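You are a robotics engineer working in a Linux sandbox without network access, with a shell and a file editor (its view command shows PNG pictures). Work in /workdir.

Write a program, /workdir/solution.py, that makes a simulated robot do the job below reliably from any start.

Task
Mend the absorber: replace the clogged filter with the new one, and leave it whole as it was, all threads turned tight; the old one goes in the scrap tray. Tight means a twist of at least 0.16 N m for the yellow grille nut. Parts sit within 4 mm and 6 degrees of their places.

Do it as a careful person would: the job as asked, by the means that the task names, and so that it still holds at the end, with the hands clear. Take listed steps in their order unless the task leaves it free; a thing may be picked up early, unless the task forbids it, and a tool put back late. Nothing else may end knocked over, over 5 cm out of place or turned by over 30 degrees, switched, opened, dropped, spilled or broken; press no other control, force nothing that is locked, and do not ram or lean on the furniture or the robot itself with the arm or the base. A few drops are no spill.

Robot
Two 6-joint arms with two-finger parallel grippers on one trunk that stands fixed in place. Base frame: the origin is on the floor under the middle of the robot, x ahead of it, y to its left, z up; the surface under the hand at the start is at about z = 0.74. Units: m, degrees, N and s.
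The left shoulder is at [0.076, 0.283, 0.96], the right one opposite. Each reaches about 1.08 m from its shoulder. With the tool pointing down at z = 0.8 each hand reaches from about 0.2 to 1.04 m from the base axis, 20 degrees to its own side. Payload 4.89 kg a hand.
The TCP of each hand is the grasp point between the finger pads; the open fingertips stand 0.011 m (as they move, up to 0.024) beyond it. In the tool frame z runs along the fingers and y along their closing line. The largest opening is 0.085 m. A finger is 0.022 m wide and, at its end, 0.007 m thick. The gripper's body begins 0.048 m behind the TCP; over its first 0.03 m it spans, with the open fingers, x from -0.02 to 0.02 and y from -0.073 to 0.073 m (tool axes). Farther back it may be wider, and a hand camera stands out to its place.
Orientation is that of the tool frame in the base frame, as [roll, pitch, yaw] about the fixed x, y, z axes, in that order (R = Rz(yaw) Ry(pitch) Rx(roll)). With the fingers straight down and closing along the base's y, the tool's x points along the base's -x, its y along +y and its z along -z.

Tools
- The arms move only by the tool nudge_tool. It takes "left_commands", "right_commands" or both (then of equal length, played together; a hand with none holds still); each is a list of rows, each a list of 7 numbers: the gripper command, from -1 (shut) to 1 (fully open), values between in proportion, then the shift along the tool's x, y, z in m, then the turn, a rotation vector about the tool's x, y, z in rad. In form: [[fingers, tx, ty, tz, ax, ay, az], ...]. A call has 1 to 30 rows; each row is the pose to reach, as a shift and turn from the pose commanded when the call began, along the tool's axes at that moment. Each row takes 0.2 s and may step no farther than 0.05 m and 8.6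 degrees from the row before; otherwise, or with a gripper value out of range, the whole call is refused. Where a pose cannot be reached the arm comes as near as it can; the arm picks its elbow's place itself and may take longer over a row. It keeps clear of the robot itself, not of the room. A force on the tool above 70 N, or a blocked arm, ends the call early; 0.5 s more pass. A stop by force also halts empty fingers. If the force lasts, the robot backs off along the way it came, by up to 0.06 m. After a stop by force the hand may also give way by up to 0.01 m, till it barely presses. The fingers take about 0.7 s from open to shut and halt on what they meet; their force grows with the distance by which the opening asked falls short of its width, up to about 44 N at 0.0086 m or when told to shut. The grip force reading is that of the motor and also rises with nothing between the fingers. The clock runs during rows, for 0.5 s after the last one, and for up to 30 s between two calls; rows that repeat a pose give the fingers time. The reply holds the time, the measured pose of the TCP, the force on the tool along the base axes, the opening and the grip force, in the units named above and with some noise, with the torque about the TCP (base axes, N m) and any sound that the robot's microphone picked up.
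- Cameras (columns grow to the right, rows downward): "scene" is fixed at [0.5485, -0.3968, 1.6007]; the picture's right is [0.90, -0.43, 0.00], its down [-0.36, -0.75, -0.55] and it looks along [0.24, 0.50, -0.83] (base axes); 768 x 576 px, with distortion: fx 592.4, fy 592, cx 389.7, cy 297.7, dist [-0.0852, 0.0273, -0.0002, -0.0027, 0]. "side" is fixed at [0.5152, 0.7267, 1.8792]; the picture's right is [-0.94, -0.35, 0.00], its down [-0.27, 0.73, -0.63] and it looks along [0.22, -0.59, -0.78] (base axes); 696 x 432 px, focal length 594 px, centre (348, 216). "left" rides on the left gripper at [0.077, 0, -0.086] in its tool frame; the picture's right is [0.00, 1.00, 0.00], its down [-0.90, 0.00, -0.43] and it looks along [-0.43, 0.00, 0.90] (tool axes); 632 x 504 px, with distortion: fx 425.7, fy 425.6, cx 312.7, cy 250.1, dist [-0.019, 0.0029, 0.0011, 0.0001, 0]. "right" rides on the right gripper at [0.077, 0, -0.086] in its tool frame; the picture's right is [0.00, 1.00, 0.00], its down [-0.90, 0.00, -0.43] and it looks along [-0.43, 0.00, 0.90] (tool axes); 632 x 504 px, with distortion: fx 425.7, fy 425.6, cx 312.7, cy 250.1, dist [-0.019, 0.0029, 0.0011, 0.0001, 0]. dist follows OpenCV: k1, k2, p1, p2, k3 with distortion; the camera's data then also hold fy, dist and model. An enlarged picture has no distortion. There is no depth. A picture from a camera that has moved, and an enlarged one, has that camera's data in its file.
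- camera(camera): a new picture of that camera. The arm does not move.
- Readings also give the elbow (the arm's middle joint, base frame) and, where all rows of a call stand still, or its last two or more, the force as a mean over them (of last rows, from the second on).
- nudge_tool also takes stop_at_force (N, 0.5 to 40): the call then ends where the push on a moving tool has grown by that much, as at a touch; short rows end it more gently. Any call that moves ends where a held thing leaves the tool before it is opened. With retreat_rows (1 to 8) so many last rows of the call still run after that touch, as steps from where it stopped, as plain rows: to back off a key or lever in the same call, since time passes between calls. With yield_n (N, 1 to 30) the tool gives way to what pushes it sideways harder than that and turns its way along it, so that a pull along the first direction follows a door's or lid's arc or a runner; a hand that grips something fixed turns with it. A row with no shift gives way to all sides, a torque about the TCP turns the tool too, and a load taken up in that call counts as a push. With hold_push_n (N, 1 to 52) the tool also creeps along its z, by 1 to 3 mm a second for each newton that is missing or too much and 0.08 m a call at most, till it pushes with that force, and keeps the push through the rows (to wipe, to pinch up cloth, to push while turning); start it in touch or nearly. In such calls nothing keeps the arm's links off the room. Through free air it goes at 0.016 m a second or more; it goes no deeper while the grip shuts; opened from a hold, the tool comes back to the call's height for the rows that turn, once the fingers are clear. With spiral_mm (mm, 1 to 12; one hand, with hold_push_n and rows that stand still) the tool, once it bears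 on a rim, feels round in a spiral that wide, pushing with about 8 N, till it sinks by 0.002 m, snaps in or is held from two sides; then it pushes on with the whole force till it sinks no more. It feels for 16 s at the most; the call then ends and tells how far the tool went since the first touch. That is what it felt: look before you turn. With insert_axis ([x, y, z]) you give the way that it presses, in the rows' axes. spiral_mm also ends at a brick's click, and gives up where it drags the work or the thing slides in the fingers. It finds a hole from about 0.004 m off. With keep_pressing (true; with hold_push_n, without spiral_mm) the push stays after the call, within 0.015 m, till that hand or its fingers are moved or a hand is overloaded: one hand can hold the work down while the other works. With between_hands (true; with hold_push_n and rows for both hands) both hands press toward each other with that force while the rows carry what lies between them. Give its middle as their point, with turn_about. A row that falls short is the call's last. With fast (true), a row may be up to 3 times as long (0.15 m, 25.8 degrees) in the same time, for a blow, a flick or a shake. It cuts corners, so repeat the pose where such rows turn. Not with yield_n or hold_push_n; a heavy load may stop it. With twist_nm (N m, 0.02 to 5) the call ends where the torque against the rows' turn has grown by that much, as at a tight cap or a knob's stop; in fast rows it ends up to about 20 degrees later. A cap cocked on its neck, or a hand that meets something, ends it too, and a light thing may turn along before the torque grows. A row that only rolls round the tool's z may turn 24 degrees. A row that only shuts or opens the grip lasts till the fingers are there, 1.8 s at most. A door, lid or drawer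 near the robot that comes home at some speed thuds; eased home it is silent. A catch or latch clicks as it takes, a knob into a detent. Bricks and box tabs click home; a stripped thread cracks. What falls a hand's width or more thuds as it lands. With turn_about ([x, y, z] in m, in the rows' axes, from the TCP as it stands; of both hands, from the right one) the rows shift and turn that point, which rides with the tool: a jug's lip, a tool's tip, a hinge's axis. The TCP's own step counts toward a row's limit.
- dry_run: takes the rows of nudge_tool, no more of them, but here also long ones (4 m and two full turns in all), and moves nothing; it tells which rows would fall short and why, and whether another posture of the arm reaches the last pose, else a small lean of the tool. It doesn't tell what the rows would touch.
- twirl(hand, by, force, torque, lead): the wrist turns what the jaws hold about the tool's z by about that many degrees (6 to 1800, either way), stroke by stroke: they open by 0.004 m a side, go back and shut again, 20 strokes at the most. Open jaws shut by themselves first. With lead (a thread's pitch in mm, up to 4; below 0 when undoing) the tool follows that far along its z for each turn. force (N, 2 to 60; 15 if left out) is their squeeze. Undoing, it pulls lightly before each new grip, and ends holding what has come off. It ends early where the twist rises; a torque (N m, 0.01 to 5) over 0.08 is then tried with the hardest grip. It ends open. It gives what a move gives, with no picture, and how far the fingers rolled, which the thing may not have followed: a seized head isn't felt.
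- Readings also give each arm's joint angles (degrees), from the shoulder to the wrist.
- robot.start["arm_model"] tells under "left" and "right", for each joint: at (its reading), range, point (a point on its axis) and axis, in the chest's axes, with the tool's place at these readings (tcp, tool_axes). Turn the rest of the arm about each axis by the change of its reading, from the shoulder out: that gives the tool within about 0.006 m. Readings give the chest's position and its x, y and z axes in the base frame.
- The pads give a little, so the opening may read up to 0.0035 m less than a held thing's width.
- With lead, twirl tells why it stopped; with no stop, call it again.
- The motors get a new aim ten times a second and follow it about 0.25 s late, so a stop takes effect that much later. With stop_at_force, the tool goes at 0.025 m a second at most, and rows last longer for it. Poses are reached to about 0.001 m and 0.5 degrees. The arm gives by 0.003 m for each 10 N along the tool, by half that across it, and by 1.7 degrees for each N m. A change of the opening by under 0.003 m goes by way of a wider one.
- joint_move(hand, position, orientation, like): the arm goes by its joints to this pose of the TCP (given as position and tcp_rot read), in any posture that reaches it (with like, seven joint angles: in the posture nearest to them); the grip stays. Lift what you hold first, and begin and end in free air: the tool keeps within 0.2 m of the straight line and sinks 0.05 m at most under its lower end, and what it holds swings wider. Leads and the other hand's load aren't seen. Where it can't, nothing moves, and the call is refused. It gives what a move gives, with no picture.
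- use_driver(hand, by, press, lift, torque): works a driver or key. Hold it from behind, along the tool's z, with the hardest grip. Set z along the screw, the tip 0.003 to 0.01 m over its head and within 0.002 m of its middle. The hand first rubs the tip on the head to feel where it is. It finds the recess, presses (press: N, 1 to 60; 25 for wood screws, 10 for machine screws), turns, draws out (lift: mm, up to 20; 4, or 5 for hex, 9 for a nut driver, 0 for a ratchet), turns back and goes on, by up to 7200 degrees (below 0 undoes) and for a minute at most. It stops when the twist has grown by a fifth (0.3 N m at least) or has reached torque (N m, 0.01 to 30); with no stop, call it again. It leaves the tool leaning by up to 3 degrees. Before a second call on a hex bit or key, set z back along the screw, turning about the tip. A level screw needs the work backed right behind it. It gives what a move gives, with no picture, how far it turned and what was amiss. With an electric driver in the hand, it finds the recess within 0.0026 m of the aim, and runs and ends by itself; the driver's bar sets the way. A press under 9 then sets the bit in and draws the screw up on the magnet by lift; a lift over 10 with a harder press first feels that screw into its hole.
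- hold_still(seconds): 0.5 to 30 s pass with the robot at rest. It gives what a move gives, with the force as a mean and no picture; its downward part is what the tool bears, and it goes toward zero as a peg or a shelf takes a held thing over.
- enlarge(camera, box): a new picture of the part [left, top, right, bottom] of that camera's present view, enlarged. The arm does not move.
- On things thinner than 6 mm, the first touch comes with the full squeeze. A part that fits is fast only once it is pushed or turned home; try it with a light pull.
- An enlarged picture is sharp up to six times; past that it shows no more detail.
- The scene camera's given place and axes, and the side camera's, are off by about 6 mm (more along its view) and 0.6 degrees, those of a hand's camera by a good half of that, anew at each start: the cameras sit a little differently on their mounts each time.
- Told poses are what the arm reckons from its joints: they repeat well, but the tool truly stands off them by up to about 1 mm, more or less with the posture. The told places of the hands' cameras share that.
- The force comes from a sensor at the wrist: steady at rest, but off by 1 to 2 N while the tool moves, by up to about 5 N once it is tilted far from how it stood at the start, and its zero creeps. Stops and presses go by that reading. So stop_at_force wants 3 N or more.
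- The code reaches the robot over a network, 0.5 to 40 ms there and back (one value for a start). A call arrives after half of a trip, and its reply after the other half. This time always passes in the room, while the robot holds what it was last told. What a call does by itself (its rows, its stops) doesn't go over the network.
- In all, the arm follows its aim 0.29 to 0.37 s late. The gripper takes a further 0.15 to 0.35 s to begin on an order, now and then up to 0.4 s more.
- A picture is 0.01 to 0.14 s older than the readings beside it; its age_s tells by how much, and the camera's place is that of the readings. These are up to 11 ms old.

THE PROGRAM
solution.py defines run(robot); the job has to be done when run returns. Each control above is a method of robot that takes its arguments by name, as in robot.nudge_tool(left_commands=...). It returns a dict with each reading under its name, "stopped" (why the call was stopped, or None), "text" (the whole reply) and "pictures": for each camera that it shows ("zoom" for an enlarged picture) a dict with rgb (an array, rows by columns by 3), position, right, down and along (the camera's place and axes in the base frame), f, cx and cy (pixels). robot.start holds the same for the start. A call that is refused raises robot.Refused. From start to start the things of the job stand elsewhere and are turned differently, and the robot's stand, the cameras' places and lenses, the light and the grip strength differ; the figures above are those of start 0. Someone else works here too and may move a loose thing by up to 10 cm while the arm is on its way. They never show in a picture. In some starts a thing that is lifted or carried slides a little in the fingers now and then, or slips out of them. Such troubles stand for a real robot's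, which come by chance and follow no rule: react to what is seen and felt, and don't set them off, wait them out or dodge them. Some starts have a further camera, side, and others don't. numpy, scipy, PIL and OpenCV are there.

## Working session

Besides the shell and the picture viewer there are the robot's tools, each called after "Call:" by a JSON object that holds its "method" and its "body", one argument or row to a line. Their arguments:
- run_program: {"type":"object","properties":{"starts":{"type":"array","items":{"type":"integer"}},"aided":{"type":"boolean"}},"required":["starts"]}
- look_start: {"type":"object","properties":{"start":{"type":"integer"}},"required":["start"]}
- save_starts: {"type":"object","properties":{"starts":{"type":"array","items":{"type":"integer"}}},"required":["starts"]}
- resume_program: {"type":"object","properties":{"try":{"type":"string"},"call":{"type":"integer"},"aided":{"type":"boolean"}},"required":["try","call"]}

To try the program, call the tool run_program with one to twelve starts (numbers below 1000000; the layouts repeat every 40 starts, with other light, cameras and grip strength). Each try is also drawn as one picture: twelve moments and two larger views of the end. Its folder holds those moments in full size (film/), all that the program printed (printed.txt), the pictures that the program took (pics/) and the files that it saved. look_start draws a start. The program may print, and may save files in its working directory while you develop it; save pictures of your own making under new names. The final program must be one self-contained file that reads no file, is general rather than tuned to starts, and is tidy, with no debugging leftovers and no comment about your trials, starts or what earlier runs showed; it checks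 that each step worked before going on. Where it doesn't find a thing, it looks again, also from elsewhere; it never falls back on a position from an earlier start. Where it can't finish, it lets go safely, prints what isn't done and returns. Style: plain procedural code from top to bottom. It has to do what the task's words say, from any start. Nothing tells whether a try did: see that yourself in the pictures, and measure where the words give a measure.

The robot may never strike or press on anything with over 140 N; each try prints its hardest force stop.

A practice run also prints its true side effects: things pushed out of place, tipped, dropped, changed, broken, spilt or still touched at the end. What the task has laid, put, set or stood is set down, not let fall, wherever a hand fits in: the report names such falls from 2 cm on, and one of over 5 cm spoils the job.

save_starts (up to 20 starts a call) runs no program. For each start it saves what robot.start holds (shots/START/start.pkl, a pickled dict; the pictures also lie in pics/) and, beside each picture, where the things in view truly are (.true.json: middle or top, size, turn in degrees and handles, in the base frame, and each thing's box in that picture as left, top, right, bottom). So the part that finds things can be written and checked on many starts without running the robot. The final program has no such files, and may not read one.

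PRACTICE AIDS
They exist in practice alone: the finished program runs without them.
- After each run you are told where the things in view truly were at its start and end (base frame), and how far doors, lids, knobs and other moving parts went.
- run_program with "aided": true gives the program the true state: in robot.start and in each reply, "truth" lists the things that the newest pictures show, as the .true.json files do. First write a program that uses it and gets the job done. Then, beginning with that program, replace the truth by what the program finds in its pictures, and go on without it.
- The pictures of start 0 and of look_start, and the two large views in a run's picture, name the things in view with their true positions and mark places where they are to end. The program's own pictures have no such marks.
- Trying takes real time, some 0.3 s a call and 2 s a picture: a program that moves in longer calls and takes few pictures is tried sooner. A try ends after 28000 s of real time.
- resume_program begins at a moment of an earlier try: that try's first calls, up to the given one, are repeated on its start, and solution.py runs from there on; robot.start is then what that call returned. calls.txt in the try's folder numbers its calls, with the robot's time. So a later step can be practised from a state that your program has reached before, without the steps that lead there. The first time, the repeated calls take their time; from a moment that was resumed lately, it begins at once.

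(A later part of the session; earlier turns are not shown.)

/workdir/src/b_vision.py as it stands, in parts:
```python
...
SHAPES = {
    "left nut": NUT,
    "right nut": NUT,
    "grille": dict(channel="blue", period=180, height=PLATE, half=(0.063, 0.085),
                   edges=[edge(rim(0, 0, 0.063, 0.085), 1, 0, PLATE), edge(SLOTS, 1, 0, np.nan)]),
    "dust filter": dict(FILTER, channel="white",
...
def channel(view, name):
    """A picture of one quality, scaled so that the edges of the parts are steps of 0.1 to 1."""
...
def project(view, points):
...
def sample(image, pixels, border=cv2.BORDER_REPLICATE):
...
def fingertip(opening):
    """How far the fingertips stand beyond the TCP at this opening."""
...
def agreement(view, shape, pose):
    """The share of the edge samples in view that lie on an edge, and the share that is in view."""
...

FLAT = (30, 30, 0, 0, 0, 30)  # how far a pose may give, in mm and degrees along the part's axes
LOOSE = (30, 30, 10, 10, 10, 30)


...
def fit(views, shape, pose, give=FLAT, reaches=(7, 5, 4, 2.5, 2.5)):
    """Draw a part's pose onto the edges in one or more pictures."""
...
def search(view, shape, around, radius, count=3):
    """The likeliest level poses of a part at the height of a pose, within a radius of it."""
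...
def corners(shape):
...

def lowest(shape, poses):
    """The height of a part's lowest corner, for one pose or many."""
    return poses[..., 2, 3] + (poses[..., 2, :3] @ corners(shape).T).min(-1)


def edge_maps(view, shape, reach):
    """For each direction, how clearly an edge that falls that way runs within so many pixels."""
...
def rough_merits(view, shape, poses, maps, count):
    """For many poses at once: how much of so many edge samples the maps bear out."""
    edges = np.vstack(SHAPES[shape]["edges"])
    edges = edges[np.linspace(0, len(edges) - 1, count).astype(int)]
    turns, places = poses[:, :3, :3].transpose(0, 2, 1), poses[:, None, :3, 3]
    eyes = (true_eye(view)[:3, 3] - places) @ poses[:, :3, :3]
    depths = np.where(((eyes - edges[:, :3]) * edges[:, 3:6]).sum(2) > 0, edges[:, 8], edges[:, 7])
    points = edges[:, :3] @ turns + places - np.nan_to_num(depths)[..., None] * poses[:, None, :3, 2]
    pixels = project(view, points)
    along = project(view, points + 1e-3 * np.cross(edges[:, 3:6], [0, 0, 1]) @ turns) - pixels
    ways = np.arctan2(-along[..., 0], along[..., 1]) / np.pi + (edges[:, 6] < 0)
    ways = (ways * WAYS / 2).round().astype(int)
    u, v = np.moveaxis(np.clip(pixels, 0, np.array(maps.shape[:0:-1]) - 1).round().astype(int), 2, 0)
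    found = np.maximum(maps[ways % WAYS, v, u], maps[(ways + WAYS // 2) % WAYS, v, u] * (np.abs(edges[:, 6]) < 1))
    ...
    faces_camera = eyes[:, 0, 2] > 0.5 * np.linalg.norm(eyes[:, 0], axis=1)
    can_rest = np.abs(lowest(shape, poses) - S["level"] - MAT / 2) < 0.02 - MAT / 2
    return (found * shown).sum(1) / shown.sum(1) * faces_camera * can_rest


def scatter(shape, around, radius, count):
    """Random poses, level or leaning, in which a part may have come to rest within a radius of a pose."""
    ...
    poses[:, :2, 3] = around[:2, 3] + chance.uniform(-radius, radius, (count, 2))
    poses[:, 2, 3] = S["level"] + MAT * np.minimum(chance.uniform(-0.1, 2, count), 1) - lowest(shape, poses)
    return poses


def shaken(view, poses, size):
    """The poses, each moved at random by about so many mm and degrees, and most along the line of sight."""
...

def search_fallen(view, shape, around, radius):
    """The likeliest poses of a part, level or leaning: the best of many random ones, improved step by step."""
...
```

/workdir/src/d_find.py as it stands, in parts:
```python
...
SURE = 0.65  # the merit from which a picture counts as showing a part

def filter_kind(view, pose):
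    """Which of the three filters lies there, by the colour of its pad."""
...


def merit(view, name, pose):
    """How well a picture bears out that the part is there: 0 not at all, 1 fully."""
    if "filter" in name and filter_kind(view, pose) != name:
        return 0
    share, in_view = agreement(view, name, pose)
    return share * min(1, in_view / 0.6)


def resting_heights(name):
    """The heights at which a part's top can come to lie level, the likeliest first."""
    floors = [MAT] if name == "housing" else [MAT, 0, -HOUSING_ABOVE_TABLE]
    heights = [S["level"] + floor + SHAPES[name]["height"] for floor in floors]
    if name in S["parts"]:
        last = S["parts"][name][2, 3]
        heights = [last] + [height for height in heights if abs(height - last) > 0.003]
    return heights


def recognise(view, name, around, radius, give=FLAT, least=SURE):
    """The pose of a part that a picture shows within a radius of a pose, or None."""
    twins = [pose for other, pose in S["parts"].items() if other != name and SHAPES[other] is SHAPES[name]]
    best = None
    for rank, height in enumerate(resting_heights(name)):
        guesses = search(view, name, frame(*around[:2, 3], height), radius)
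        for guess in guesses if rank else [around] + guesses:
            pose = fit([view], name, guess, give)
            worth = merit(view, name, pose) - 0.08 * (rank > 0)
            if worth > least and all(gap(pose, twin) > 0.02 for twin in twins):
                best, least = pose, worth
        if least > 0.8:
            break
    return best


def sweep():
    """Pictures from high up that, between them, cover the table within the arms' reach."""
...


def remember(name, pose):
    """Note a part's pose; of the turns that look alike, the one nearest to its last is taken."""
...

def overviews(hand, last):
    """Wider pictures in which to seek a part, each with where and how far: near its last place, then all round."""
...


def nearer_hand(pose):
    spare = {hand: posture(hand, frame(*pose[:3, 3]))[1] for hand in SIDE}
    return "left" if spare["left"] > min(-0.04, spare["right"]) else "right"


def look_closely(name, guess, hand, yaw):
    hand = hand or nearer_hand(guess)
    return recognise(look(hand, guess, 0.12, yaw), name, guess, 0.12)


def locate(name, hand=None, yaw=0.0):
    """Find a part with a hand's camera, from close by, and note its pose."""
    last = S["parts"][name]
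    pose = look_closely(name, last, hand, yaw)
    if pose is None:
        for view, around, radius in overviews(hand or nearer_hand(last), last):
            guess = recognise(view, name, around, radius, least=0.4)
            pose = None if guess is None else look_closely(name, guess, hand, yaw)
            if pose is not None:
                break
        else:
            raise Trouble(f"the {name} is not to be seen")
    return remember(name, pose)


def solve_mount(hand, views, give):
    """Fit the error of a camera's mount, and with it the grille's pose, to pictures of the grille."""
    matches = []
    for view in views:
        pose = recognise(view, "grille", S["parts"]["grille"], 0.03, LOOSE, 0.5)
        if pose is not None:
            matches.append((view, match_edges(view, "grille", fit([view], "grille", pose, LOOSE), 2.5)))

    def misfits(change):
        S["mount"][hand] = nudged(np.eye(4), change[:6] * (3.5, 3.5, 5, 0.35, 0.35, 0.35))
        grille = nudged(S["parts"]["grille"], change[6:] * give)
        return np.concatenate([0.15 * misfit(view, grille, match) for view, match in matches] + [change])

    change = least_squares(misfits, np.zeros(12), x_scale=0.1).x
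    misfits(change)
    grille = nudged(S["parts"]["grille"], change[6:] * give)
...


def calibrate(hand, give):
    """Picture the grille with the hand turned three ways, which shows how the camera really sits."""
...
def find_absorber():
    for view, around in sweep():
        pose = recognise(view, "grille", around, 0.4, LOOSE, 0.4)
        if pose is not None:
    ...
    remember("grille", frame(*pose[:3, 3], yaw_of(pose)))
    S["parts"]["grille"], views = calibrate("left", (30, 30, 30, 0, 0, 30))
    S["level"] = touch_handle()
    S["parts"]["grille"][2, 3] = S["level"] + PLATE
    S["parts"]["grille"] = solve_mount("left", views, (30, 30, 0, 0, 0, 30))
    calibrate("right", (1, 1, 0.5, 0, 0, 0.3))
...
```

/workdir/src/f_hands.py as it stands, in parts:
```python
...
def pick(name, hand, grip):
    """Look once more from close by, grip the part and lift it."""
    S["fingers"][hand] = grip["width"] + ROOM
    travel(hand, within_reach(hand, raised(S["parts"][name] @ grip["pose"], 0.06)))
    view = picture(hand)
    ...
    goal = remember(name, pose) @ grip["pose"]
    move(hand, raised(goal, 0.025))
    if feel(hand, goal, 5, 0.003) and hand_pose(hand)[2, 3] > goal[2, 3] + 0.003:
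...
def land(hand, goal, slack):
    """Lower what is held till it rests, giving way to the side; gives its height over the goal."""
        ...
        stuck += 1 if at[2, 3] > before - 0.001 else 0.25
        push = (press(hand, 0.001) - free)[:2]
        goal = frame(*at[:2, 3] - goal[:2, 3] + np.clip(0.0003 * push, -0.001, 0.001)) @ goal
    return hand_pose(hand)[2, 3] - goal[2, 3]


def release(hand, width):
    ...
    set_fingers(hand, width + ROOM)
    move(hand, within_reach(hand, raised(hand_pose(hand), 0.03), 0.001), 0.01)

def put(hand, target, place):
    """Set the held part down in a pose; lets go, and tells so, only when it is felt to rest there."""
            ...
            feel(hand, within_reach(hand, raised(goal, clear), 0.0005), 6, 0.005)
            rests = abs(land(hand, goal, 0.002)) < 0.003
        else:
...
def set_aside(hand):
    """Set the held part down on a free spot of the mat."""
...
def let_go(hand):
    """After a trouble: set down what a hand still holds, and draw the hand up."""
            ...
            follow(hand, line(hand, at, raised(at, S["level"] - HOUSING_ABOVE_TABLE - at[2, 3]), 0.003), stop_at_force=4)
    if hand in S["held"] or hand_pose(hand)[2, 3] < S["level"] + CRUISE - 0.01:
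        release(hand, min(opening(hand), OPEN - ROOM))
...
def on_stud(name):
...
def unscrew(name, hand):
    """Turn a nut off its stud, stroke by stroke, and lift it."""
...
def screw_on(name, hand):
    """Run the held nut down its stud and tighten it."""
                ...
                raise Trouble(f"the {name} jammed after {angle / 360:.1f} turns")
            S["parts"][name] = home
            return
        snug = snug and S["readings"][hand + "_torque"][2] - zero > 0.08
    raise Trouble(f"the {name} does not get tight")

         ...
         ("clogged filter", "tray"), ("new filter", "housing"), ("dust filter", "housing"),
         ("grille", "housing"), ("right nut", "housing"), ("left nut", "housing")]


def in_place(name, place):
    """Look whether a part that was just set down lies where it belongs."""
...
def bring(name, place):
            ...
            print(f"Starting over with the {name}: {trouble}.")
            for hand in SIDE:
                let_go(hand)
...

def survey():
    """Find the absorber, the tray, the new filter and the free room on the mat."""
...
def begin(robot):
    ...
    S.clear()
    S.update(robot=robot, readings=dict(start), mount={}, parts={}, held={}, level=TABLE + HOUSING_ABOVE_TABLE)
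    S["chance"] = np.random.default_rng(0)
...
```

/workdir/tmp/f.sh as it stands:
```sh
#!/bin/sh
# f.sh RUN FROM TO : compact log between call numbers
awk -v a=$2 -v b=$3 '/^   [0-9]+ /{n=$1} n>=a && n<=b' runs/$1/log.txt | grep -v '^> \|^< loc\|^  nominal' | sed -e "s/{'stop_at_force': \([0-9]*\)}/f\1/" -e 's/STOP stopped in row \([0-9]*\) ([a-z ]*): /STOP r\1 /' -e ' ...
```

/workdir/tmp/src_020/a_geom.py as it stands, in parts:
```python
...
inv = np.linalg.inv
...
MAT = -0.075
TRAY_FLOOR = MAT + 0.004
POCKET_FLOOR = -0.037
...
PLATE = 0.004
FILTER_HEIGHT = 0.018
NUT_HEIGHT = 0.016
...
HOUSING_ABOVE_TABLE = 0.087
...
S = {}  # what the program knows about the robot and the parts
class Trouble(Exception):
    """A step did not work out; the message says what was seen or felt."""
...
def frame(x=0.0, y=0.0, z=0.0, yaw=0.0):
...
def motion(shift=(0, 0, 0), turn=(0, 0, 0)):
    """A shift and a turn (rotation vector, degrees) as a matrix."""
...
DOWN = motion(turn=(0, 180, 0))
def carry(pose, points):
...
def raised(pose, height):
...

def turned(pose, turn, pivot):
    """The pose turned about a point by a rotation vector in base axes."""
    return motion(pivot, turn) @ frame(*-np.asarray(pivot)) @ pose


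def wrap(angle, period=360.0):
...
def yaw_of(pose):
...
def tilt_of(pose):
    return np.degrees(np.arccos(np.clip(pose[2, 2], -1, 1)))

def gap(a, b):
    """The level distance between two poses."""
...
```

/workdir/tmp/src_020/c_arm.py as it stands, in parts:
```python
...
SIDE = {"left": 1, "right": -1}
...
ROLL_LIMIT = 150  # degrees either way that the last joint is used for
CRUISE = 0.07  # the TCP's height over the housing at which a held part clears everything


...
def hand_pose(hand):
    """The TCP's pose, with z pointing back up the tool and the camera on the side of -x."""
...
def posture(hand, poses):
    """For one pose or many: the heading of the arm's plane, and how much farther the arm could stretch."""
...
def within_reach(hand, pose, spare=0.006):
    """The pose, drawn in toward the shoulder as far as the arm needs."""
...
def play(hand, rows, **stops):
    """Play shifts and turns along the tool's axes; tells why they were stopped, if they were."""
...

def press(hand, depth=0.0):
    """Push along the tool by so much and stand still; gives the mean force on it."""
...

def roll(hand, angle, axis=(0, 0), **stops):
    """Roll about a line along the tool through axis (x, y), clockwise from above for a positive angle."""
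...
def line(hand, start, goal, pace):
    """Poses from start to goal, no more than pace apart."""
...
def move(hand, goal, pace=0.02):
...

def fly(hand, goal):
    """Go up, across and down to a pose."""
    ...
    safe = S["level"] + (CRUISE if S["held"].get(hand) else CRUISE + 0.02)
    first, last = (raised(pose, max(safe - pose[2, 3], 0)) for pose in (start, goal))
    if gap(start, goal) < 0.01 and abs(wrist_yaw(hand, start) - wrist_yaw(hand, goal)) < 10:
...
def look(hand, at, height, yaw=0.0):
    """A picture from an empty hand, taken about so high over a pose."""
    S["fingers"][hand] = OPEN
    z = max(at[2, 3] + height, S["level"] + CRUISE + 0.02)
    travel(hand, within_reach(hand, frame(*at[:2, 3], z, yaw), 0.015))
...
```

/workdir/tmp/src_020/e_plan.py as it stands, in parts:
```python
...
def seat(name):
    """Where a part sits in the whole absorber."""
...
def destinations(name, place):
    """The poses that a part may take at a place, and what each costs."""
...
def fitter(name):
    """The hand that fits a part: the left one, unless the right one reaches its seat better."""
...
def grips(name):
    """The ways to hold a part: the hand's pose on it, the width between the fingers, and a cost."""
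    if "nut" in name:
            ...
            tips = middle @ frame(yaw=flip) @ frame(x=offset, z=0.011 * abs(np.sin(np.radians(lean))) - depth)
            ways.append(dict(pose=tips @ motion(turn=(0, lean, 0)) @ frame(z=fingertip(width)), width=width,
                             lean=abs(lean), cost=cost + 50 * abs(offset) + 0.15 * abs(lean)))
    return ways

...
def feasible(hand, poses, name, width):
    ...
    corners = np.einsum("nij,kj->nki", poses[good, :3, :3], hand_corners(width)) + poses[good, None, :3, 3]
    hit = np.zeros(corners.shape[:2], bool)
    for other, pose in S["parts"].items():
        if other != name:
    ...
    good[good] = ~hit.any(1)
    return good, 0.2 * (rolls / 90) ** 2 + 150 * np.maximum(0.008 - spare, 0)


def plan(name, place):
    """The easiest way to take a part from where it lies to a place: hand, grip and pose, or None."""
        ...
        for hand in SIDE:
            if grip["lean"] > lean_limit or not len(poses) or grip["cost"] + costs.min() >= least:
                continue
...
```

View /workdir/tmp/m.jpg

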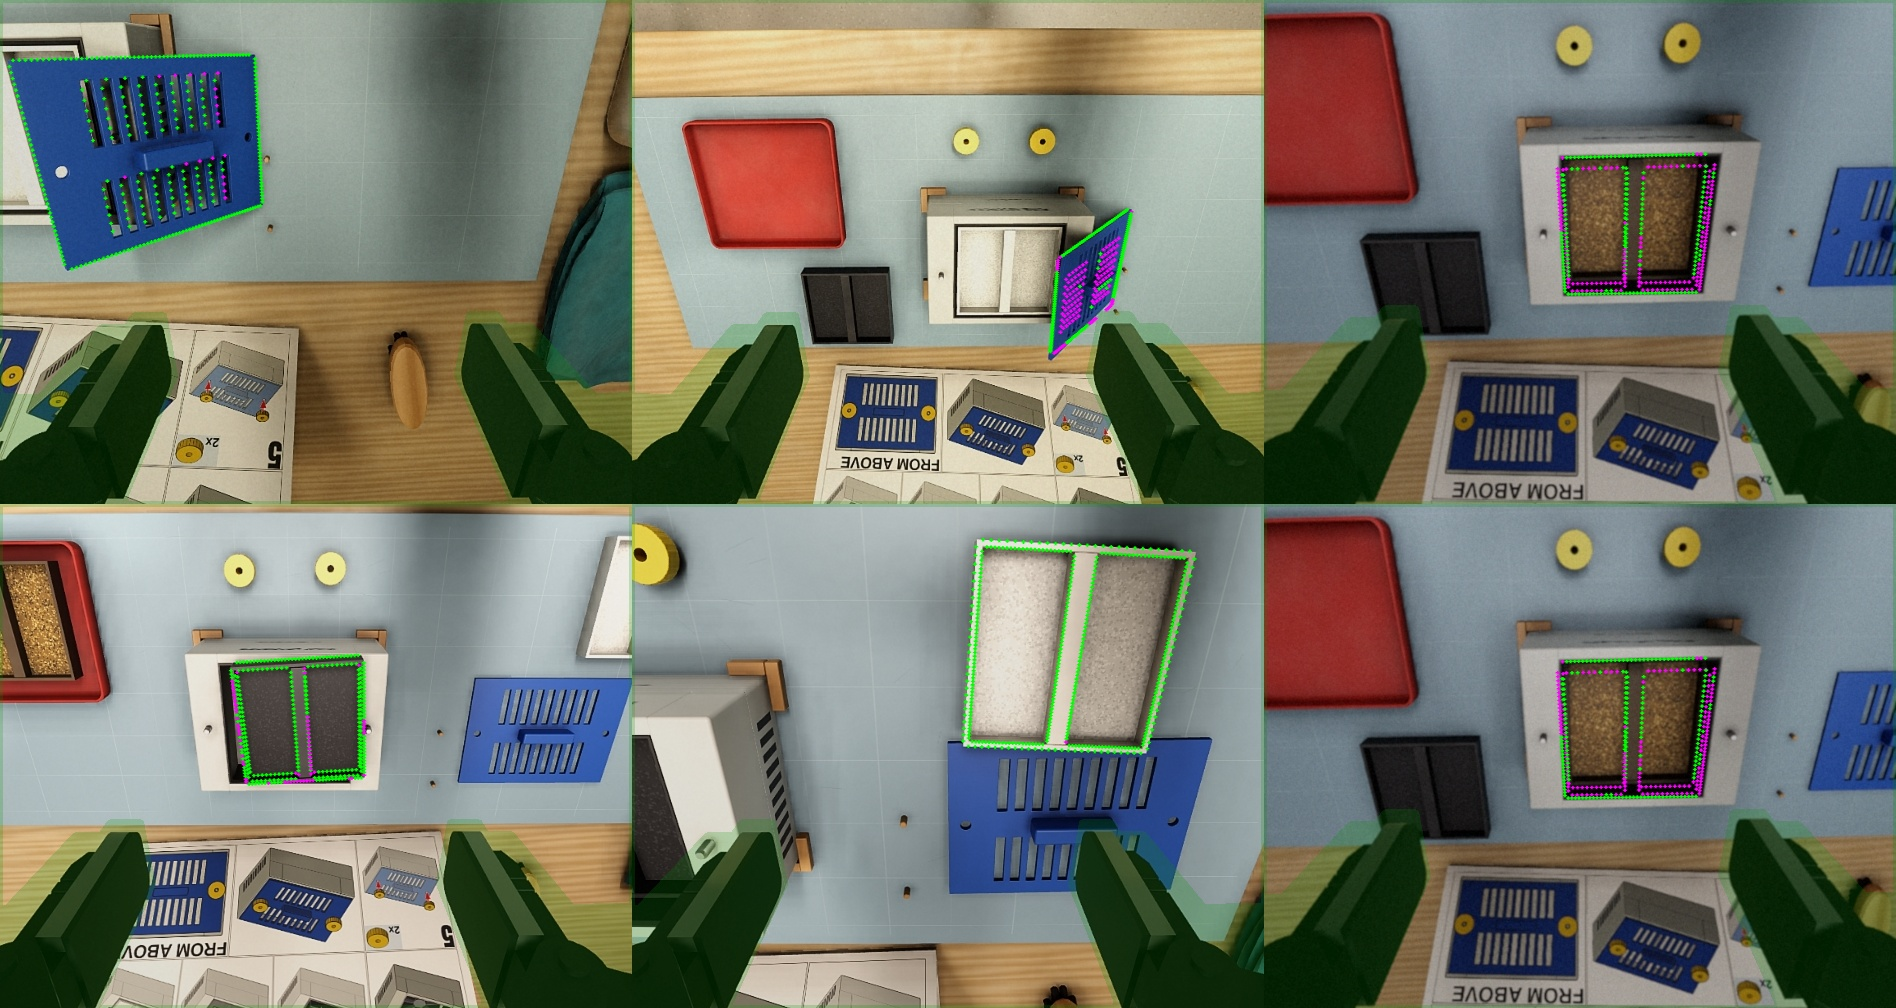

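```bash
cd /workdir; python tmp/dig.py '020_start25' '020_start31' '020_start17'
```

```text
020_start17 Lnut mat @40 n52 (0.0,-0.0,0.0|0.81) ; Rnut mat @92 n52 (1.3,0.0,0.0|0.75) ; grille mat @144 n13 l (0.2,0.2,0.1|0.99) ; dust mat @157 n13 l (-0.2,-0.0,0.3|1.) ; clogged tray @170 n19 l (-3.0,0.0,0.0|0.92) ; new H @189 n16 noplan lwall/30 (-0.3,1.2,0.1|0.79) ; new H @205 n20 l (0.2,0.2,0.3|0.94) ; dust H @225 n19 l (-0.8,-0.0,0.9|0.96) ; grille H @244 n19 l (-0.1,0.2,-0.7|0.97) ; Rnut H @263 n74 l (0.7,0.0,0.0|1.) Tx T0.31 ; Lnut H @337 n71 l (0.5,-0.1,0.0|1.) T0.3
020_start25 Lnut mat @40 n53 (-1.3,0.3,0.0|1.) ; Rnut mat @93 n52 (0.4,0.3,0.0|0.98) ; grille mat @145 n13 l (0.2,0.3,-0.3|1.) ; dust mat @158 n13 l (-0.2,0.3,-2.9|1.) ; clogged tray @171 n19 l (-1.9,0.2,-6.5|0.92) ; new H @190 n78 l/15 (-0.4,0.0,0.1|0.81) (-0.4,0.0,-1.1|0.74) (9.2,0.2,7.0|0.82) (2.8,0.2,2.1|0.85) (-12.1,0.1,1.3|0.93) ; dust H @268 n19 l (-0.0,0.3,0.4|0.96) ; grille H @287 n11 l !!296 pick the fingers shut to 0.0000 m, which is not the grille ; grille H @298 n19 l (0.1,0.3,0.3|0.97) ; Rnut H @317 n67 l (-0.3,0.3,0.0|1.) T0.33 ; Lnut H @384 n19 l (3.0,0.2,0.0|0.69) !!395 start_thread the left nut has slid in the fingers (0.1,0.1,0.0|0.69) ; Lnut H @403 n66 l (0.2,0.3,0.0|0.98) T0.34
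020_start31 Lnut mat @40 n53 (0.3,-0.1,0.0|0.74) ; Rnut mat @93 n52 (0.9,-0.1,0.0|0.72) ; grille mat @145 n13 l (0.1,-0.2,0.6|1.) ; dust mat @158 n13 l (0.4,-0.1,-3.9|1.) ; clogged tray @171 n19 l/5 (-2.2,-0.1,0.5|0.95) ; new H @190 n33 r/15 (0.3,-0.1,1.0|0.87) ; dust H @223 n19 l (-0.7,-0.0,0.4|0.99) ; grille H @242 n8 l !!248 pick the grille is no longer where it was seen ; grille H @250 n19 l (-0.2,-0.2,0.1|0.97) ; Rnut H @269 n70 l (0.1,-0.3,0.0|0.94) T0.33 ; Lnut H @339 n68 l (-0.2,-0.1,0.0|0.96) T0.36
```

```bash
cd /workdir; sh tmp/f.sh 020_start25 190 232 | cut -c1-150; echo; sh tmp/f.sh 020_start31 200 221 | cut -c1-150
```

```text
   190 picture left
  recognise clogged filter r 0.12 [0.7873 -0.1005 0.7748] yaw -0.2 lean 0.0 0.0 [0.87 1.  ] T[0.788, -0.1, 0.765] yaw -90.0 tilt 0 0.8s
< in_place True
snapshot 190 new filter housing
   191 t413 l n17 [0.5014 0.4509 1.0504] yaw -0.0 lean 0.0 -0.0 F[-0.2, -0.3, 0.0] Tz-0.02 w0.0847  
   192 t416 r n15 [0.8721 -0.0624 0.9171] yaw 0.2 lean -0.0 -0.0 F[-0.3, 0.1, -0.1] Tz0.01 w0.0852  
   193 picture right
  recognise new filter r 0.12 [0.9550 -0.0259 0.7708] yaw -0.2 lean 0.0 0.0 [0.98 1.  ] T[0.955, -0.025, 0.761] yaw -90.0 tilt 0 1.9s
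  plan new filter housing ('left', '[-0.0360 0.0000 0.0157] yaw 0.0 lean 0.0 -15.0', 0.012, '[0.8701 0.1695 0.8088] yaw -0.3 lean 0.0 0.0')
   194 t421 r n17 [0.4981 -0.4485 1.0503] yaw -0.3 lean 0.2 -0.0 F[-0.3, -0.3, 0.6] Tz-0.01 w0.0852  
   195 t424 l n13 [0.8688 0.1689 0.9476] yaw -0.5 lean 0.0 0.2 F[-0.5, -0.1, -0.1] Tz-0.02 w0.0847  
   196 picture left
  recognise housing r 0.12 [0.8698 0.1697 0.8278] yaw -0.4 lean 0.0 0.0 [0.99 1.  ] T[0.87, 0.17, 0.795] yaw -90.0 tilt 0 0.9s
   197 t428 l n10 [0.9193 -0.0259 0.8468] yaw -0.3 lean -0.3 -15.2 F[-0.6, -0.3, 0.6] Tz-0.02 w0.0305  
   198 picture left
   199 t429 l n3 [0.9183 -0.0253 0.8113] yaw -0.1 lean -0.0 -15.0 F[-0.6, 0.5, 1.4] Tz-0.05 w0.0305  
   200 t432 l n9 [0.9195 -0.0256 0.7868] yaw -0.1 lean -0.0 -15.0 F[0.0, 0.6, 1.2] Tz-0.04 w0.0305 f5 
   201 t434 l n3 [0.9194 -0.0256 0.7867] yaw -0.1 lean 0.1 -15.0 F[-0.4, 0.31, 1.44] Tz0.02 w0.0120  
   202 t436 l n6 [0.9194 -0.0251 0.8113] yaw -0.1 lean -0.0 -14.9 F[-0.4, 0.6, -0.5] Tz-0.05 w0.0120 f12 
   203 t439 l n15 [0.8342 0.1691 0.8921] yaw -0.6 lean -0.3 -14.9 F[-0.6, 0.2, 0.1] Tz-0.02 w0.0120  
   204 picture left
  true in hand new filter [ 0.0279  0.0003 -0.0344] yaw -91.0 tilt 0
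< in_hand [0.0303 0.0000 -0.0244] yaw -0.4 lean -0.3 15.0
  agreement [0.81 0.41]
   205 t441 l n5 [0.8340 0.1701 0.8714] yaw 0.3 lean 0.8 -15.0 F[-0.4, 0.0, 0.5] Tz-0.03 w0.0120 f6 
   206 t442 l n3 [0.8340 0.1702 0.8716] yaw 0.3 lean 0.8 -15.0 F[-0.47, 0.13, 0.61] Tz-0.04 w0.0120  
   207 t448 l n22 [0.8349 0.1699 0.8303] yaw -0.2 lean -0.1 -15.6 F[-0.6, -0.2, 2.8] Tz-0.04 w0.0120 f4 
   208 t449 l n5 [0.8339 0.1701 0.8297] yaw 0.3 lean 0.5 -15.1 F[-0.8, 0.4, 0.6] Tz-0.05 w0.0120 f4 STOP r3 touch
   209 t450 l n3 [0.8345 0.1697 0.8296] yaw 0.3 lean 0.8 -14.7 F[-0.37, 0.18, 1.53] Tz-0.01 w0.0120  
   210 t451 l n6 [0.8345 0.1695 0.8288] yaw 0.3 lean 0.6 -14.9 F[-0.7, 0.1, 1.8] Tz-0.05 w0.0120 f4 STOP r3 touch
   211 t452 l n3 [0.8345 0.1695 0.8285] yaw 0.4 lean 0.6 -15.1 F[-1.07, 0.16, 2.04] Tz-0.06 w0.0120  
   212 t453 l n5 [0.8348 0.1697 0.8286] yaw -0.0 lean 0.5 -15.0 F[0.1, 0.4, 1.1] Tz-0.04 w0.0120 f4 STOP r3 touch
   213 t455 l n3 [0.8349 0.1698 0.8286] yaw -0.1 lean 0.3 -15.0 F[-0.52, 0.72, 3.17] Tz-0.04 w0.0120  
   214 t456 l n5 [0.8348 0.1695 0.8278] yaw 0.1 lean 0.4 -14.8 F[-0.5, -0.2, 0.2] Tz-0.03 w0.0120 f4 STOP r3 touch
   215 t457 l n3 [0.8351 0.1695 0.8277] yaw 0.0 lean 0.3 -14.8 F[-1.03, 0.21, 2.48] Tz-0.04 w0.0120  
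   216 t460 l n14 [0.8349 0.1699 0.8908] yaw -0.0 lean 0.5 -14.8 F[-0.4, 0.2, -0.3] Tz-0.04 w0.0120  
   217 picture left
  true in hand new filter [ 0.0271 -0.0001 -0.0349] yaw -90.0 tilt 2
< in_hand [0.0299 0.0000 -0.0255] yaw 0.0 lean 0.1 16.4
  agreement [0.74 0.42]
   218 t463 l n4 [0.8350 0.1699 0.8715] yaw -0.4 lean -0.3 -16.4 F[0.0, 0.2, 0.5] Tz-0.05 w0.0120 f6 
   219 t464 l n3 [0.8349 0.1699 0.8715] yaw -0.5 lean -0.3 -16.4 F[-0.16, 0.1, 0.54] Tz-0.03 w0.0120  
   220 t466 l n22 [0.8352 0.1699 0.8615] yaw -0.5 lean -0.3 -16.4 F[-0.7, 0.2, 0.7] Tz-0.04 w0.0120 f4 STOP r7 touch
   221 t467 l n3 [0.8351 0.1700 0.8613] yaw -0.4 lean -0.2 -16.4 F[-0.85, 0.25, 0.31] Tz-0.04 w0.0120  
   222 t468 l n21 [0.8343 0.1698 0.8591] yaw -0.4 lean 0.1 -16.7 F[-1.9, 0.5, -0.2] Tz0.01 w0.0120 f4 STOP r4 touch
   223 t470 l n3 [0.8348 0.1702 0.8598] yaw -0.2 lean -0.4 -16.6 F[-3.96, 0.02, 2.9] Tz0.04 w0.0120  
   224 t471 l n20 [0.8349 0.1702 0.8590] yaw -0.3 lean -0.4 -16.7 F[-3.3, -0.2, 1.9] Tz-0.12 w0.0120 f4 STOP r4 touch
   225 t472 l n3 [0.8351 0.1700 0.8591] yaw -0.3 lean -0.5 -16.8 F[-5.71, 1.31, 3.23] Tz-0.02 w0.0120  
   226 t473 l n20 [0.8351 0.1701 0.8589] yaw -0.2 lean -0.4 -16.8 F[-3.8, -1.3, 2.4] Tz0.05 w0.0120 f4 STOP r3 touch
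   227 t474 l n3 [0.8357 0.1703 0.8598] yaw -0.4 lean -0.2 -16.6 F[-7.14, 1.53, 5.2] Tz0.09 w0.0120  
   228 t478 l n20 [0.8355 0.1699 0.8317] yaw -0.3 lean -0.6 -16.9 F[-1.7, 0.2, 1.9] Tz0.02 w0.0120 f4 STOP r17 touch
   229 t480 l n3 [0.8351 0.1696 0.8308] yaw -0.3 lean -0.4 -16.0 F[-1.36, -0.04, 2.31] Tz-0.05 w0.0120  
   230 t481 l n6 [0.8351 0.1697 0.8308] yaw -0.2 lean -0.4 -16.1 F[-0.2, 0.3, 0.6] Tz-0.02 w0.0120 f4 STOP r3 touch
   231 t482 l n3 [0.8352 0.1697 0.8308] yaw -0.2 lean -0.4 -16.0 F[-2.91, -0.27, 2.89] Tz0.0 w0.0120  
   232 t485 l n14 [0.8358 0.1704 0.8905] yaw -0.8 lean -0.2 -16.5 F[-0.6, 0.4, 0.1] Tz-0.06 w0.0120  

   200 t430 r n3 [0.9415 -0.1787 0.7863] yaw 90.0 lean 15.0 0.3 F[0.02, 0.39, 0.75] Tz0.03 w0.0120  
   201 t432 r n6 [0.9416 -0.1788 0.8121] yaw 90.0 lean 14.9 0.2 F[0.0, 0.2, -1.1] Tz-0.01 w0.0120 f12 
   202 t436 r n19 [0.8486 0.1195 0.8910] yaw 0.3 lean 0.1 -14.9 F[0.1, 0.2, -0.4] Tz-0.05 w0.0120  
   203 picture right
  true in hand new filter [ 0.0152  0.0004 -0.0299] yaw -90.0 tilt 0
< in_hand [0.0165 -0.0001 -0.0196] yaw 0.2 lean 0.2 14.9
  agreement [0.87 0.47]
   204 t438 r n5 [0.8497 0.1194 0.8707] yaw -0.2 lean -0.1 -14.9 F[0.3, 0.4, -0.5] Tz-0.05 w0.0120 f6 
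   205 t439 r n3 [0.8497 0.1194 0.8709] yaw -0.2 lean -0.1 -14.9 F[0.39, 0.75, -0.54] Tz-0.07 w0.0120  
   206 t441 r n22 [0.8494 0.1194 0.8600] yaw -0.2 lean -0.1 -14.9 F[0.2, 0.9, -0.3] Tz-0.07 w0.0120 f4 STOP r8 touch
   207 t442 r n3 [0.8492 0.1193 0.8592] yaw -0.2 lean 0.0 -15.0 F[-1.26, 0.27, 0.65] Tz-0.04 w0.0120  
   208 t443 r n21 [0.8491 0.1195 0.8581] yaw -0.2 lean -0.1 -14.8 F[0.1, 0.7, -1.2] Tz-0.06 w0.0120 f4 STOP r3 touch
   209 t445 r n3 [0.8493 0.1193 0.8585] yaw -0.1 lean -0.0 -14.7 F[-2.86, 1.12, -0.14] Tz-0.01 w0.0120  
   210 t446 r n21 [0.8493 0.1196 0.8522] yaw -0.2 lean -0.1 -14.9 F[-0.8, 0.4, -0.6] Tz-0.02 w0.0120 f4 STOP r5 touch
   211 t447 r n3 [0.8495 0.1201 0.8510] yaw -0.1 lean -0.0 -14.8 F[-3.06, 0.62, 0.18] Tz-0.01 w0.0120  
   212 t449 r n17 [0.8494 0.1193 0.8453] yaw -0.1 lean 0.1 -14.8 F[0.0, 0.2, -0.6] Tz-0.05 w0.0120 f4 STOP r5 touch
   213 t450 r n3 [0.8492 0.1201 0.8446] yaw -0.2 lean -0.4 -14.8 F[-3.6, 0.49, 0.5] Tz0.15 w0.0120  
   214 t452 r n14 [0.8494 0.1192 0.8409] yaw -0.3 lean -0.5 -14.8 F[-0.4, 0.5, -0.9] Tz-0.04 w0.0120 f4 STOP r4 touch
   215 t453 r n3 [0.8495 0.1192 0.8402] yaw -0.2 lean -0.3 -15.0 F[-3.33, 1.07, 0.05] Tz-0.08 w0.0120  
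   216 t454 r n11 [0.8493 0.1188 0.8332] yaw -0.1 lean -0.2 -15.1 F[-0.9, 0.8, -0.9] Tz-0.03 w0.0120 f4 STOP r6 touch
   217 t456 r n3 [0.8494 0.1191 0.8331] yaw -0.1 lean -0.2 -15.1 F[-2.94, 0.06, -0.06] Tz-0.01 w0.0120  
   218 t458 r n8 [0.8491 0.1186 0.8245] yaw -0.1 lean -0.2 -15.1 F[0.7, 1.3, 1.0] Tz0.0 w0.0120 f4 STOP r7 touch
   219 t459 r n3 [0.8491 0.1186 0.8245] yaw -0.1 lean -0.2 -15.1 F[0.29, 0.88, 0.6] Tz-0.07 w0.0300  
   220 t461 r n5 [0.8496 0.1185 0.8544] yaw -0.1 lean -0.2 -15.1 F[0.4, 0.9, 0.0] Tz-0.1 w0.0300  
< put True
   221 t466 r n22 [0.4974 -0.4477 1.0499] yaw -0.4 lean 0.1 0.2 F[0.1, 1.1, -0.1] Tz0.0 w0.0300  
```

```bash
cd /workdir; python - <<'E'
def sub(f, a, b, n=1):
    s=open(f).read(); assert s.count(a)>=1, (f, a); assert n==0 or s.count(a)==n, (f,a,s.count(a)); open(f,'w').write(s.replace(a,b))
def between(f, a, b, new):
    s=open(f).read(); i=s.index(a); j=s.index(b,i) if b else len(s); open(f,'w').write(s[:i]+new+s[j:])
A,B,C,D,E_,F=['src/'+x for x in ('a_geom.py','b_vision.py','c_arm.py','d_find.py','e_plan.py','f_hands.py')]

sub(A,'''def turned(pose, turn, pivot):
    """The pose turned about a point by a rotation vector in base axes."""
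    return motion(pivot, turn) @ frame(*-np.asarray(pivot)) @ pose
''','''def backed(pose, distance):
    """A hand's pose drawn back as steeply as it can be without moving along the closing line."""
    way = np.array([0, 0, 1]) - pose[2, 1] * pose[:3, 1]
    return frame(*way / np.linalg.norm(way) * distance) @ pose
''')
sub(A,'np.clip(pose[2, 2], -1, 1)','np.clip(pose[..., 2, 2], -1, 1)')

# vision
between(B,'def search_fallen',None,'''def best_unlike(poses, merits, count):
    """The best of the poses, leaving out those that are much like a better one."""
    poses = poses[merits.argsort()[::-1]]
    keys = np.hstack([poses[:, :3, 3] / 0.012, poses[:, :2, 2] / 0.2]).round()
    return poses[np.sort(np.unique(keys, axis=0, return_index=True)[1])[:count]]


def search_fallen(view, shape, around, radius):
    """The likeliest poses of a part, level or leaning: the best of many random ones, improved step by step."""
    maps = edge_maps(view, shape, 6)
    poses = []
    for _ in range(20):
        some = scatter(shape, around, radius, 20000)
        poses += list(best_unlike(some, rough_merits(view, shape, some, maps, 40), 150))
    poses = np.array([pose for pose in poses if has_colour(view, shape, pose)] or poses)
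    for reach, keep in ((5, 300), (3, 50), (1, 5)):
        maps = edge_maps(view, shape, reach)
        merits = rough_merits(view, shape, poses, maps, 90)
        for _ in range(60000 // max(len(poses), 300)):
            moved = shaken(view, poses, S["chance"].uniform(0.15, 0.6) * (reach + 1))
            new = rough_merits(view, shape, moved, maps, 90)
            poses[new > merits], merits = moved[new > merits], np.maximum(merits, new)
        poses = best_unlike(poses, merits, keep)
    return list(poses)
''')
sub(B,'''def lowest(shape, poses):
    """The height of a part's lowest corner, for one pose or many."""
    return poses[..., 2, 3] + (poses[..., 2, :3] @ corners(shape).T).min(-1)
''','''def corner_heights(shape, poses):
    """The heights of a part's corners over the top of the housing, for one pose or many."""
    return poses[..., 2, 3:] + poses[..., 2, :3] @ corners(shape).T - S["level"]
''')
sub(B,'np.abs(lowest(shape, poses) - S["level"] - MAT / 2) < 0.02 - MAT / 2','np.abs(corner_heights(shape, poses).min(1) - MAT / 2) < 0.02 - MAT / 2')
sub(B,'poses[:, 2, 3] = S["level"] + MAT * np.minimum(chance.uniform(-0.1, 2, count), 1) - lowest(shape, poses)','poses[:, 2, 3] = MAT * np.minimum(chance.uniform(-0.1, 2, count), 1) - corner_heights(shape, poses).min(1)')
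sub(B,'''FLAT = (30,''','''def has_colour(view, shape, pose):
    """Has what lies there the colour of the part? The filters differ in that of their pads alone."""
    if "filter" not in shape:
        return True
    x, y = np.meshgrid(np.linspace(-0.04, 0.04, 9), [-0.04, -0.03, -0.02, 0.02, 0.03, 0.04])
    pad = project(view, carry(pose, np.stack([x, y, 0 * x - 0.011], -1)))
    bar = project(view, carry(pose, np.stack([x, y / 15, 0 * x], -1)))
    if np.median(sample(channel(view, "brown"), pad)) > np.median(sample(channel(view, "brown"), bar)) + 0.08:
        return shape == "clogged filter"
    return shape == ("dust filter" if np.median(sample(channel(view, "white"), pad)) > 0.9 else "new filter")


FLAT = (30,''')

# arm
sub(C,'CRUISE = 0.07  # the TCP\'s height over the housing at which a held part clears everything\n','CRUISE = 0.09  # the TCP\'s height over the housing at which an empty hand clears everything\n')
between(C,'def press(','def roll(','''def press(hand, depth=0.0, aside=(0, 0)):
    """Push down by so much and stand still; gives the mean force on the tool."""
    shift = (*aside, -depth) @ (hand_pose(hand) @ DOWN)[:3, :3]
    play(hand, [(*shift, 0, 0, 0)] * 3)
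    return np.array(S["readings"].get(hand + "_mean force", S["readings"][hand + "_ft_force"]))


''')
between(C,'def fly(','    first, last =','''def safe_height(hand, pose):
    """The height at which a hand that is turned this way, and what it holds, passes over all parts."""
    held = S["held"].get(hand)
    tops = [corner_heights(name, at).max() for name, at in S["parts"].items() if not held or name != held["name"]]
    top = max([PLATE + NUT_HEIGHT] + tops)
    if held:
        return pose[2, 3] + top + 0.018 - corner_heights(held["name"], pose @ held["pose"]).min()
    return S["level"] + max(CRUISE, top + 0.05)


def fly(hand, goal):
    """Go up, across and down to a pose."""
    start = hand_pose(hand)
    safe = max(safe_height(hand, start), safe_height(hand, goal))
''')
sub(C,'z = max(at[2, 3] + height, S["level"] + CRUISE + 0.02)','z = max(at[2, 3] + height, safe_height(hand, at))')

# find
between(D,'def filter_kind','def sweep','''def merit(view, name, pose):
    """How well a picture bears out that the part is there: 0 not at all, 1 fully."""
    twins = [at for other, at in S["parts"].items() if other != name and SHAPES[other] is SHAPES[name]]
    if any(gap(pose, twin) < 0.02 for twin in twins) or not has_colour(view, name, pose):
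        return 0
    share, in_view = agreement(view, name, pose)
    return share * min(1, in_view / 0.6)


def recognise(view, name, around, radius, give=FLAT, least=SURE):
    """The pose of a part that a picture shows at the height of a pose and within a radius of it, or None."""
    poses = [fit([view], name, guess, give) for guess in [around] + search(view, name, around, radius)]
    best = max(poses, key=lambda pose: merit(view, name, pose))
    return best if merit(view, name, best) > least else None


def likeliest(views, name, around, radius):
    """The pose, at any height and level or leaning, that the pictures bear out best, and its merit."""
    def worth(pose):
        above_table = corner_heights(name, pose).min() > -HOUSING_ABOVE_TABLE - 0.008
        return above_table * np.mean([merit(view, name, pose) for view in views])

    guesses = [around]
    for view in views:
        for floor in (MAT, POCKET_FLOOR, POCKET_FLOOR + FILTER_HEIGHT, 0):
            height = S["level"] + floor + SHAPES[name]["height"]
            guesses += search(view, name, frame(*around[:2, 3], height), radius, count=2)
        guesses += search_fallen(view, name, around, min(radius, 0.2))
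    best = max((fit(views, name, guess, LOOSE) for guess in guesses), key=worth)
    if np.radians(tilt_of(best)) * max(SHAPES[name]["half"]) < 0.002:
        best = fit(views, name, frame(*best[:3, 3], yaw_of(best)), UPRIGHT)
    return best, worth(best)


''')
sub(B,'LOOSE = (30, 30, 10, 10, 10, 30)\n','UPRIGHT = (30, 30, 30, 0, 0, 30)\nLOOSE = (30, 30, 10, 10, 10, 30)\n')
between(D,'def overviews','def solve_mount','''def nearer_hand(pose):
    spare = {hand: posture(hand, frame(*pose[:3, 3]))[1] for hand in SIDE}
    return "left" if spare["left"] > min(-0.04, spare["right"]) else "right"


def overviews(last):
    """Wider pictures in which to seek a part, each with where and how far: near its last place, then all round."""
    for yaw in (0, 110, -110):
        yield look(nearer_hand(last), frame(*last[:2, 3], S["level"]), 0.2, yaw), last, 0.2
    for view, around in sweep():
        yield view, around, 0.35


def close_views(pose):
    """Two pictures of a part from close by, taken from the side to which its top is turned."""
    hand = nearer_hand(pose)
    heading = posture(hand, frame(*pose[:3, 3]))[0]
    facing = wrap(np.degrees(np.arctan2(-pose[1, 2], -pose[0, 2])) - heading) if tilt_of(pose) > 15 else 0
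    facing = np.clip(facing, 35 - ROLL_LIMIT, ROLL_LIMIT - 35)
    return [look(hand, pose, 0.14, heading + facing + side) for side in (-35, 35)]


def seek(name):
    """Find a part wherever and however it has come to lie, and note its pose."""
    for view, around, radius in overviews(S["parts"][name]):
        pose, worth = likeliest([view], name, around, radius)
        if worth > 0.45:
            pose, worth = likeliest(close_views(pose), name, pose, 0.04)
            if worth > SURE:
                return remember(name, pose)
    raise Trouble(f"the {name} is not to be seen")


def locate(name, hand=None, yaw=0.0):
    """Find a part from close by where it was last, else farther round, and note its pose."""
    last = S["parts"][name]
    pose = recognise(look(hand or nearer_hand(last), last, 0.12, yaw), name, last, 0.12)
    return seek(name) if pose is None else remember(name, pose)


''')
sub(D,'recognise(view, "grille", around, 0.4, LOOSE, 0.4)','recognise(view, "grille", raised(around, PLATE - MAT), 0.4, LOOSE, 0.4)')
sub(D,'calibrate("left", (30, 30, 30, 0, 0, 30))','calibrate("left", UPRIGHT)')
sub(D,'solve_mount("left", views, (30, 30, 0, 0, 0, 30))','solve_mount("left", views, FLAT)')

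# plan
sub(E_,'''            ways.append(dict(pose=tips @ motion(turn=(0, lean, 0)) @ frame(z=fingertip(width)), width=width,
                             lean=abs(lean), cost=cost + 50 * abs(offset) + 0.15 * abs(lean)))''',
'''            ways.append(dict(pose=tips @ motion(turn=(0, lean, 0)) @ frame(z=fingertip(width)), width=width,
                             cost=cost + 50 * abs(offset) + 0.1 * abs(lean),
                             firm=abs(offset) < 0.02 and abs(lean) <= (0 if "nut" in name else 15)))''')
sub(E_,'''"""The ways to hold a part: the hand's pose on it, the width between the fingers, and a cost."""''','''"""The ways to hold a part: the hand's pose on it, the width, a cost, and if it is firm enough for fitting."""''')
sub(E_,'''    hit = np.zeros(corners.shape[:2], bool)
''','''    hit = corners[..., 2] < S["level"] - HOUSING_ABOVE_TABLE + 0.001
''')
sub(E_,'return good, 0.2 * (rolls / 90) ** 2 + 150','return good, 0.2 * (rolls / 90) ** 2 + 0.025 * tilt_of(poses) + 150')
between(E_,'def plan(','        for hand in SIDE:','''def plan(name, place, setbacks):
    """The easiest way to take a part to a place, varied after setbacks: hand, grip and pose, or None."""
    poses, costs = destinations(name, place)
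    ways = [grip for grip in grips(name) if grip["firm"] or place != "housing"]
    for grip in ways:
        grip["cost"] += S["chance"].uniform(0, 1.5 * max(setbacks - 1, 0))
    best, least = None, np.inf
    for grip in sorted(ways, key=lambda grip: grip["cost"]):
''')
sub(E_,'if grip["lean"] > lean_limit or not len(poses) or','if not len(poses) or')

# hands
sub(F,'within_reach(hand, raised(S["parts"][name] @ grip["pose"], 0.06))','within_reach(hand, backed(S["parts"][name] @ grip["pose"], 0.06))')
sub(F,'move(hand, raised(goal, 0.025))','move(hand, backed(goal, 0.025))')
sub(F,'''        push = (press(hand, 0.001) - free)[:2]
        goal = frame(*at[:2, 3] - goal[:2, 3] + np.clip(0.0003 * push, -0.001, 0.001)) @ goal
''','''        push = (press(hand, 0.001) - free)[:2]
        press(hand, aside=np.clip(0.0004 * push, -0.001, 0.001))
        goal = frame(*hand_pose(hand)[:2, 3] - goal[:2, 3]) @ goal
''')
sub(F,'within_reach(hand, raised(hand_pose(hand), 0.03), 0.001), 0.01)','within_reach(hand, backed(hand_pose(hand), 0.03), 0.001), 0.01)')
sub(F,'rests = abs(land(hand, goal, 0.002)) < 0.003','rests = -0.003 < land(hand, goal, 0.002) < 0.005')
sub(F,'S["level"] + CRUISE - 0.01','S["level"] + CRUISE - 0.03')
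sub(F,'''            S["parts"][name] = home
            return
''','''            S["parts"][name] = home
            S["tight"].add(name)
            return
''')
between(F,'def in_place','def survey','''def lies_low(name):
    """Does a part lie level on the mat, the table or the floor of the tray?"""
    return corner_heights(name, S["parts"][name]).max() < TRAY_FLOOR + SHAPES[name]["height"] + 0.003


def seated(name):
    offset = inv(seat(name)) @ S["parts"][name]
    square = "nut" in name or abs(wrap(yaw_of(offset), 180)) < 4 and tilt_of(offset) < 2
    return square and np.abs(offset[:3, 3]).max() < 0.003


def in_place(name, place):
    """Is a part, as it was just seen, where it belongs?"""
    if place == "housing":
        return seated(name) and ("nut" not in name or name in S["tight"])
    if place == "tray":
        return lies_low(name) and gap(S["parts"][name], locate("tray")) < 0.025
    return lies_low(name)


def carry_once(name, place, setbacks):
    """Take a part to a place; to the mat instead, if it lies askew or if no one grip serves."""
    if on_stud(name):
        unscrew(name, fitter(name))
        return set_aside(fitter(name))
    if not lies_low(name) and not seated(name):
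        place = "mat"
    if place == "tray":
        locate("tray")
    way = plan(name, place, setbacks)
    if way is None:
        way, place = plan(name, "mat", setbacks), "mat"
    if way is None:
        raise Trouble(f"neither hand can grip the {name} where it lies")
    hand, grip, target = way
    if place == "housing" and "nut" not in name:
        target = inv(S["parts"]["housing"]) @ target
        target = locate("housing", hand, yaw_of(S["parts"]["housing"] @ target @ grip["pose"])) @ target
    pick(name, hand, grip)
    if place == "mat":
        set_aside(hand)
    elif "nut" in name:
        screw_on(name, hand)
    elif not put(hand, target, place):
        raise Trouble(f"the {name} does not come to rest in the {place}")


def bring(name, place):
    """Get a part to a place, beginning anew from where it lies whenever something goes wrong."""
    reason, setbacks, in_doubt = f"the {name} does not stay where it is set", 0, False
    for _ in range(14):
        try:
            if in_doubt:
                seek(name)
            else:
                locate(name, fitter(name) if on_stud(name) else None)
            if in_place(name, place):
                return
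            carry_once(name, place, setbacks)
            in_doubt = False
        except (Trouble, S["robot"].Refused) as trouble:
            reason, setbacks, in_doubt = trouble, setbacks + 1, True
            print(f"Starting over with the {name}: {trouble}.")
            for hand in SIDE:
                let_go(hand)
    raise Trouble(reason)


''')
sub(F,'''("right nut", "housing"), ("left nut", "housing")]''','''("right nut", "housing"), ("left nut", "housing"), ("clogged filter", "tray")]''')
sub(F,'held={}, level','held={}, tight=set(), level')
E
grep -n "CRUISE\|filter_kind\|turned(" src/*.py
```

```text
src/c_arm.py:8:CRUISE = 0.09  # the TCP's height over the housing at which an empty hand clears everything
src/c_arm.py:128:    return S["level"] + max(CRUISE, top + 0.05)
src/f_hands.py:128:    if hand in S["held"] or hand_pose(hand)[2, 3] < S["level"] + CRUISE - 0.03:
```

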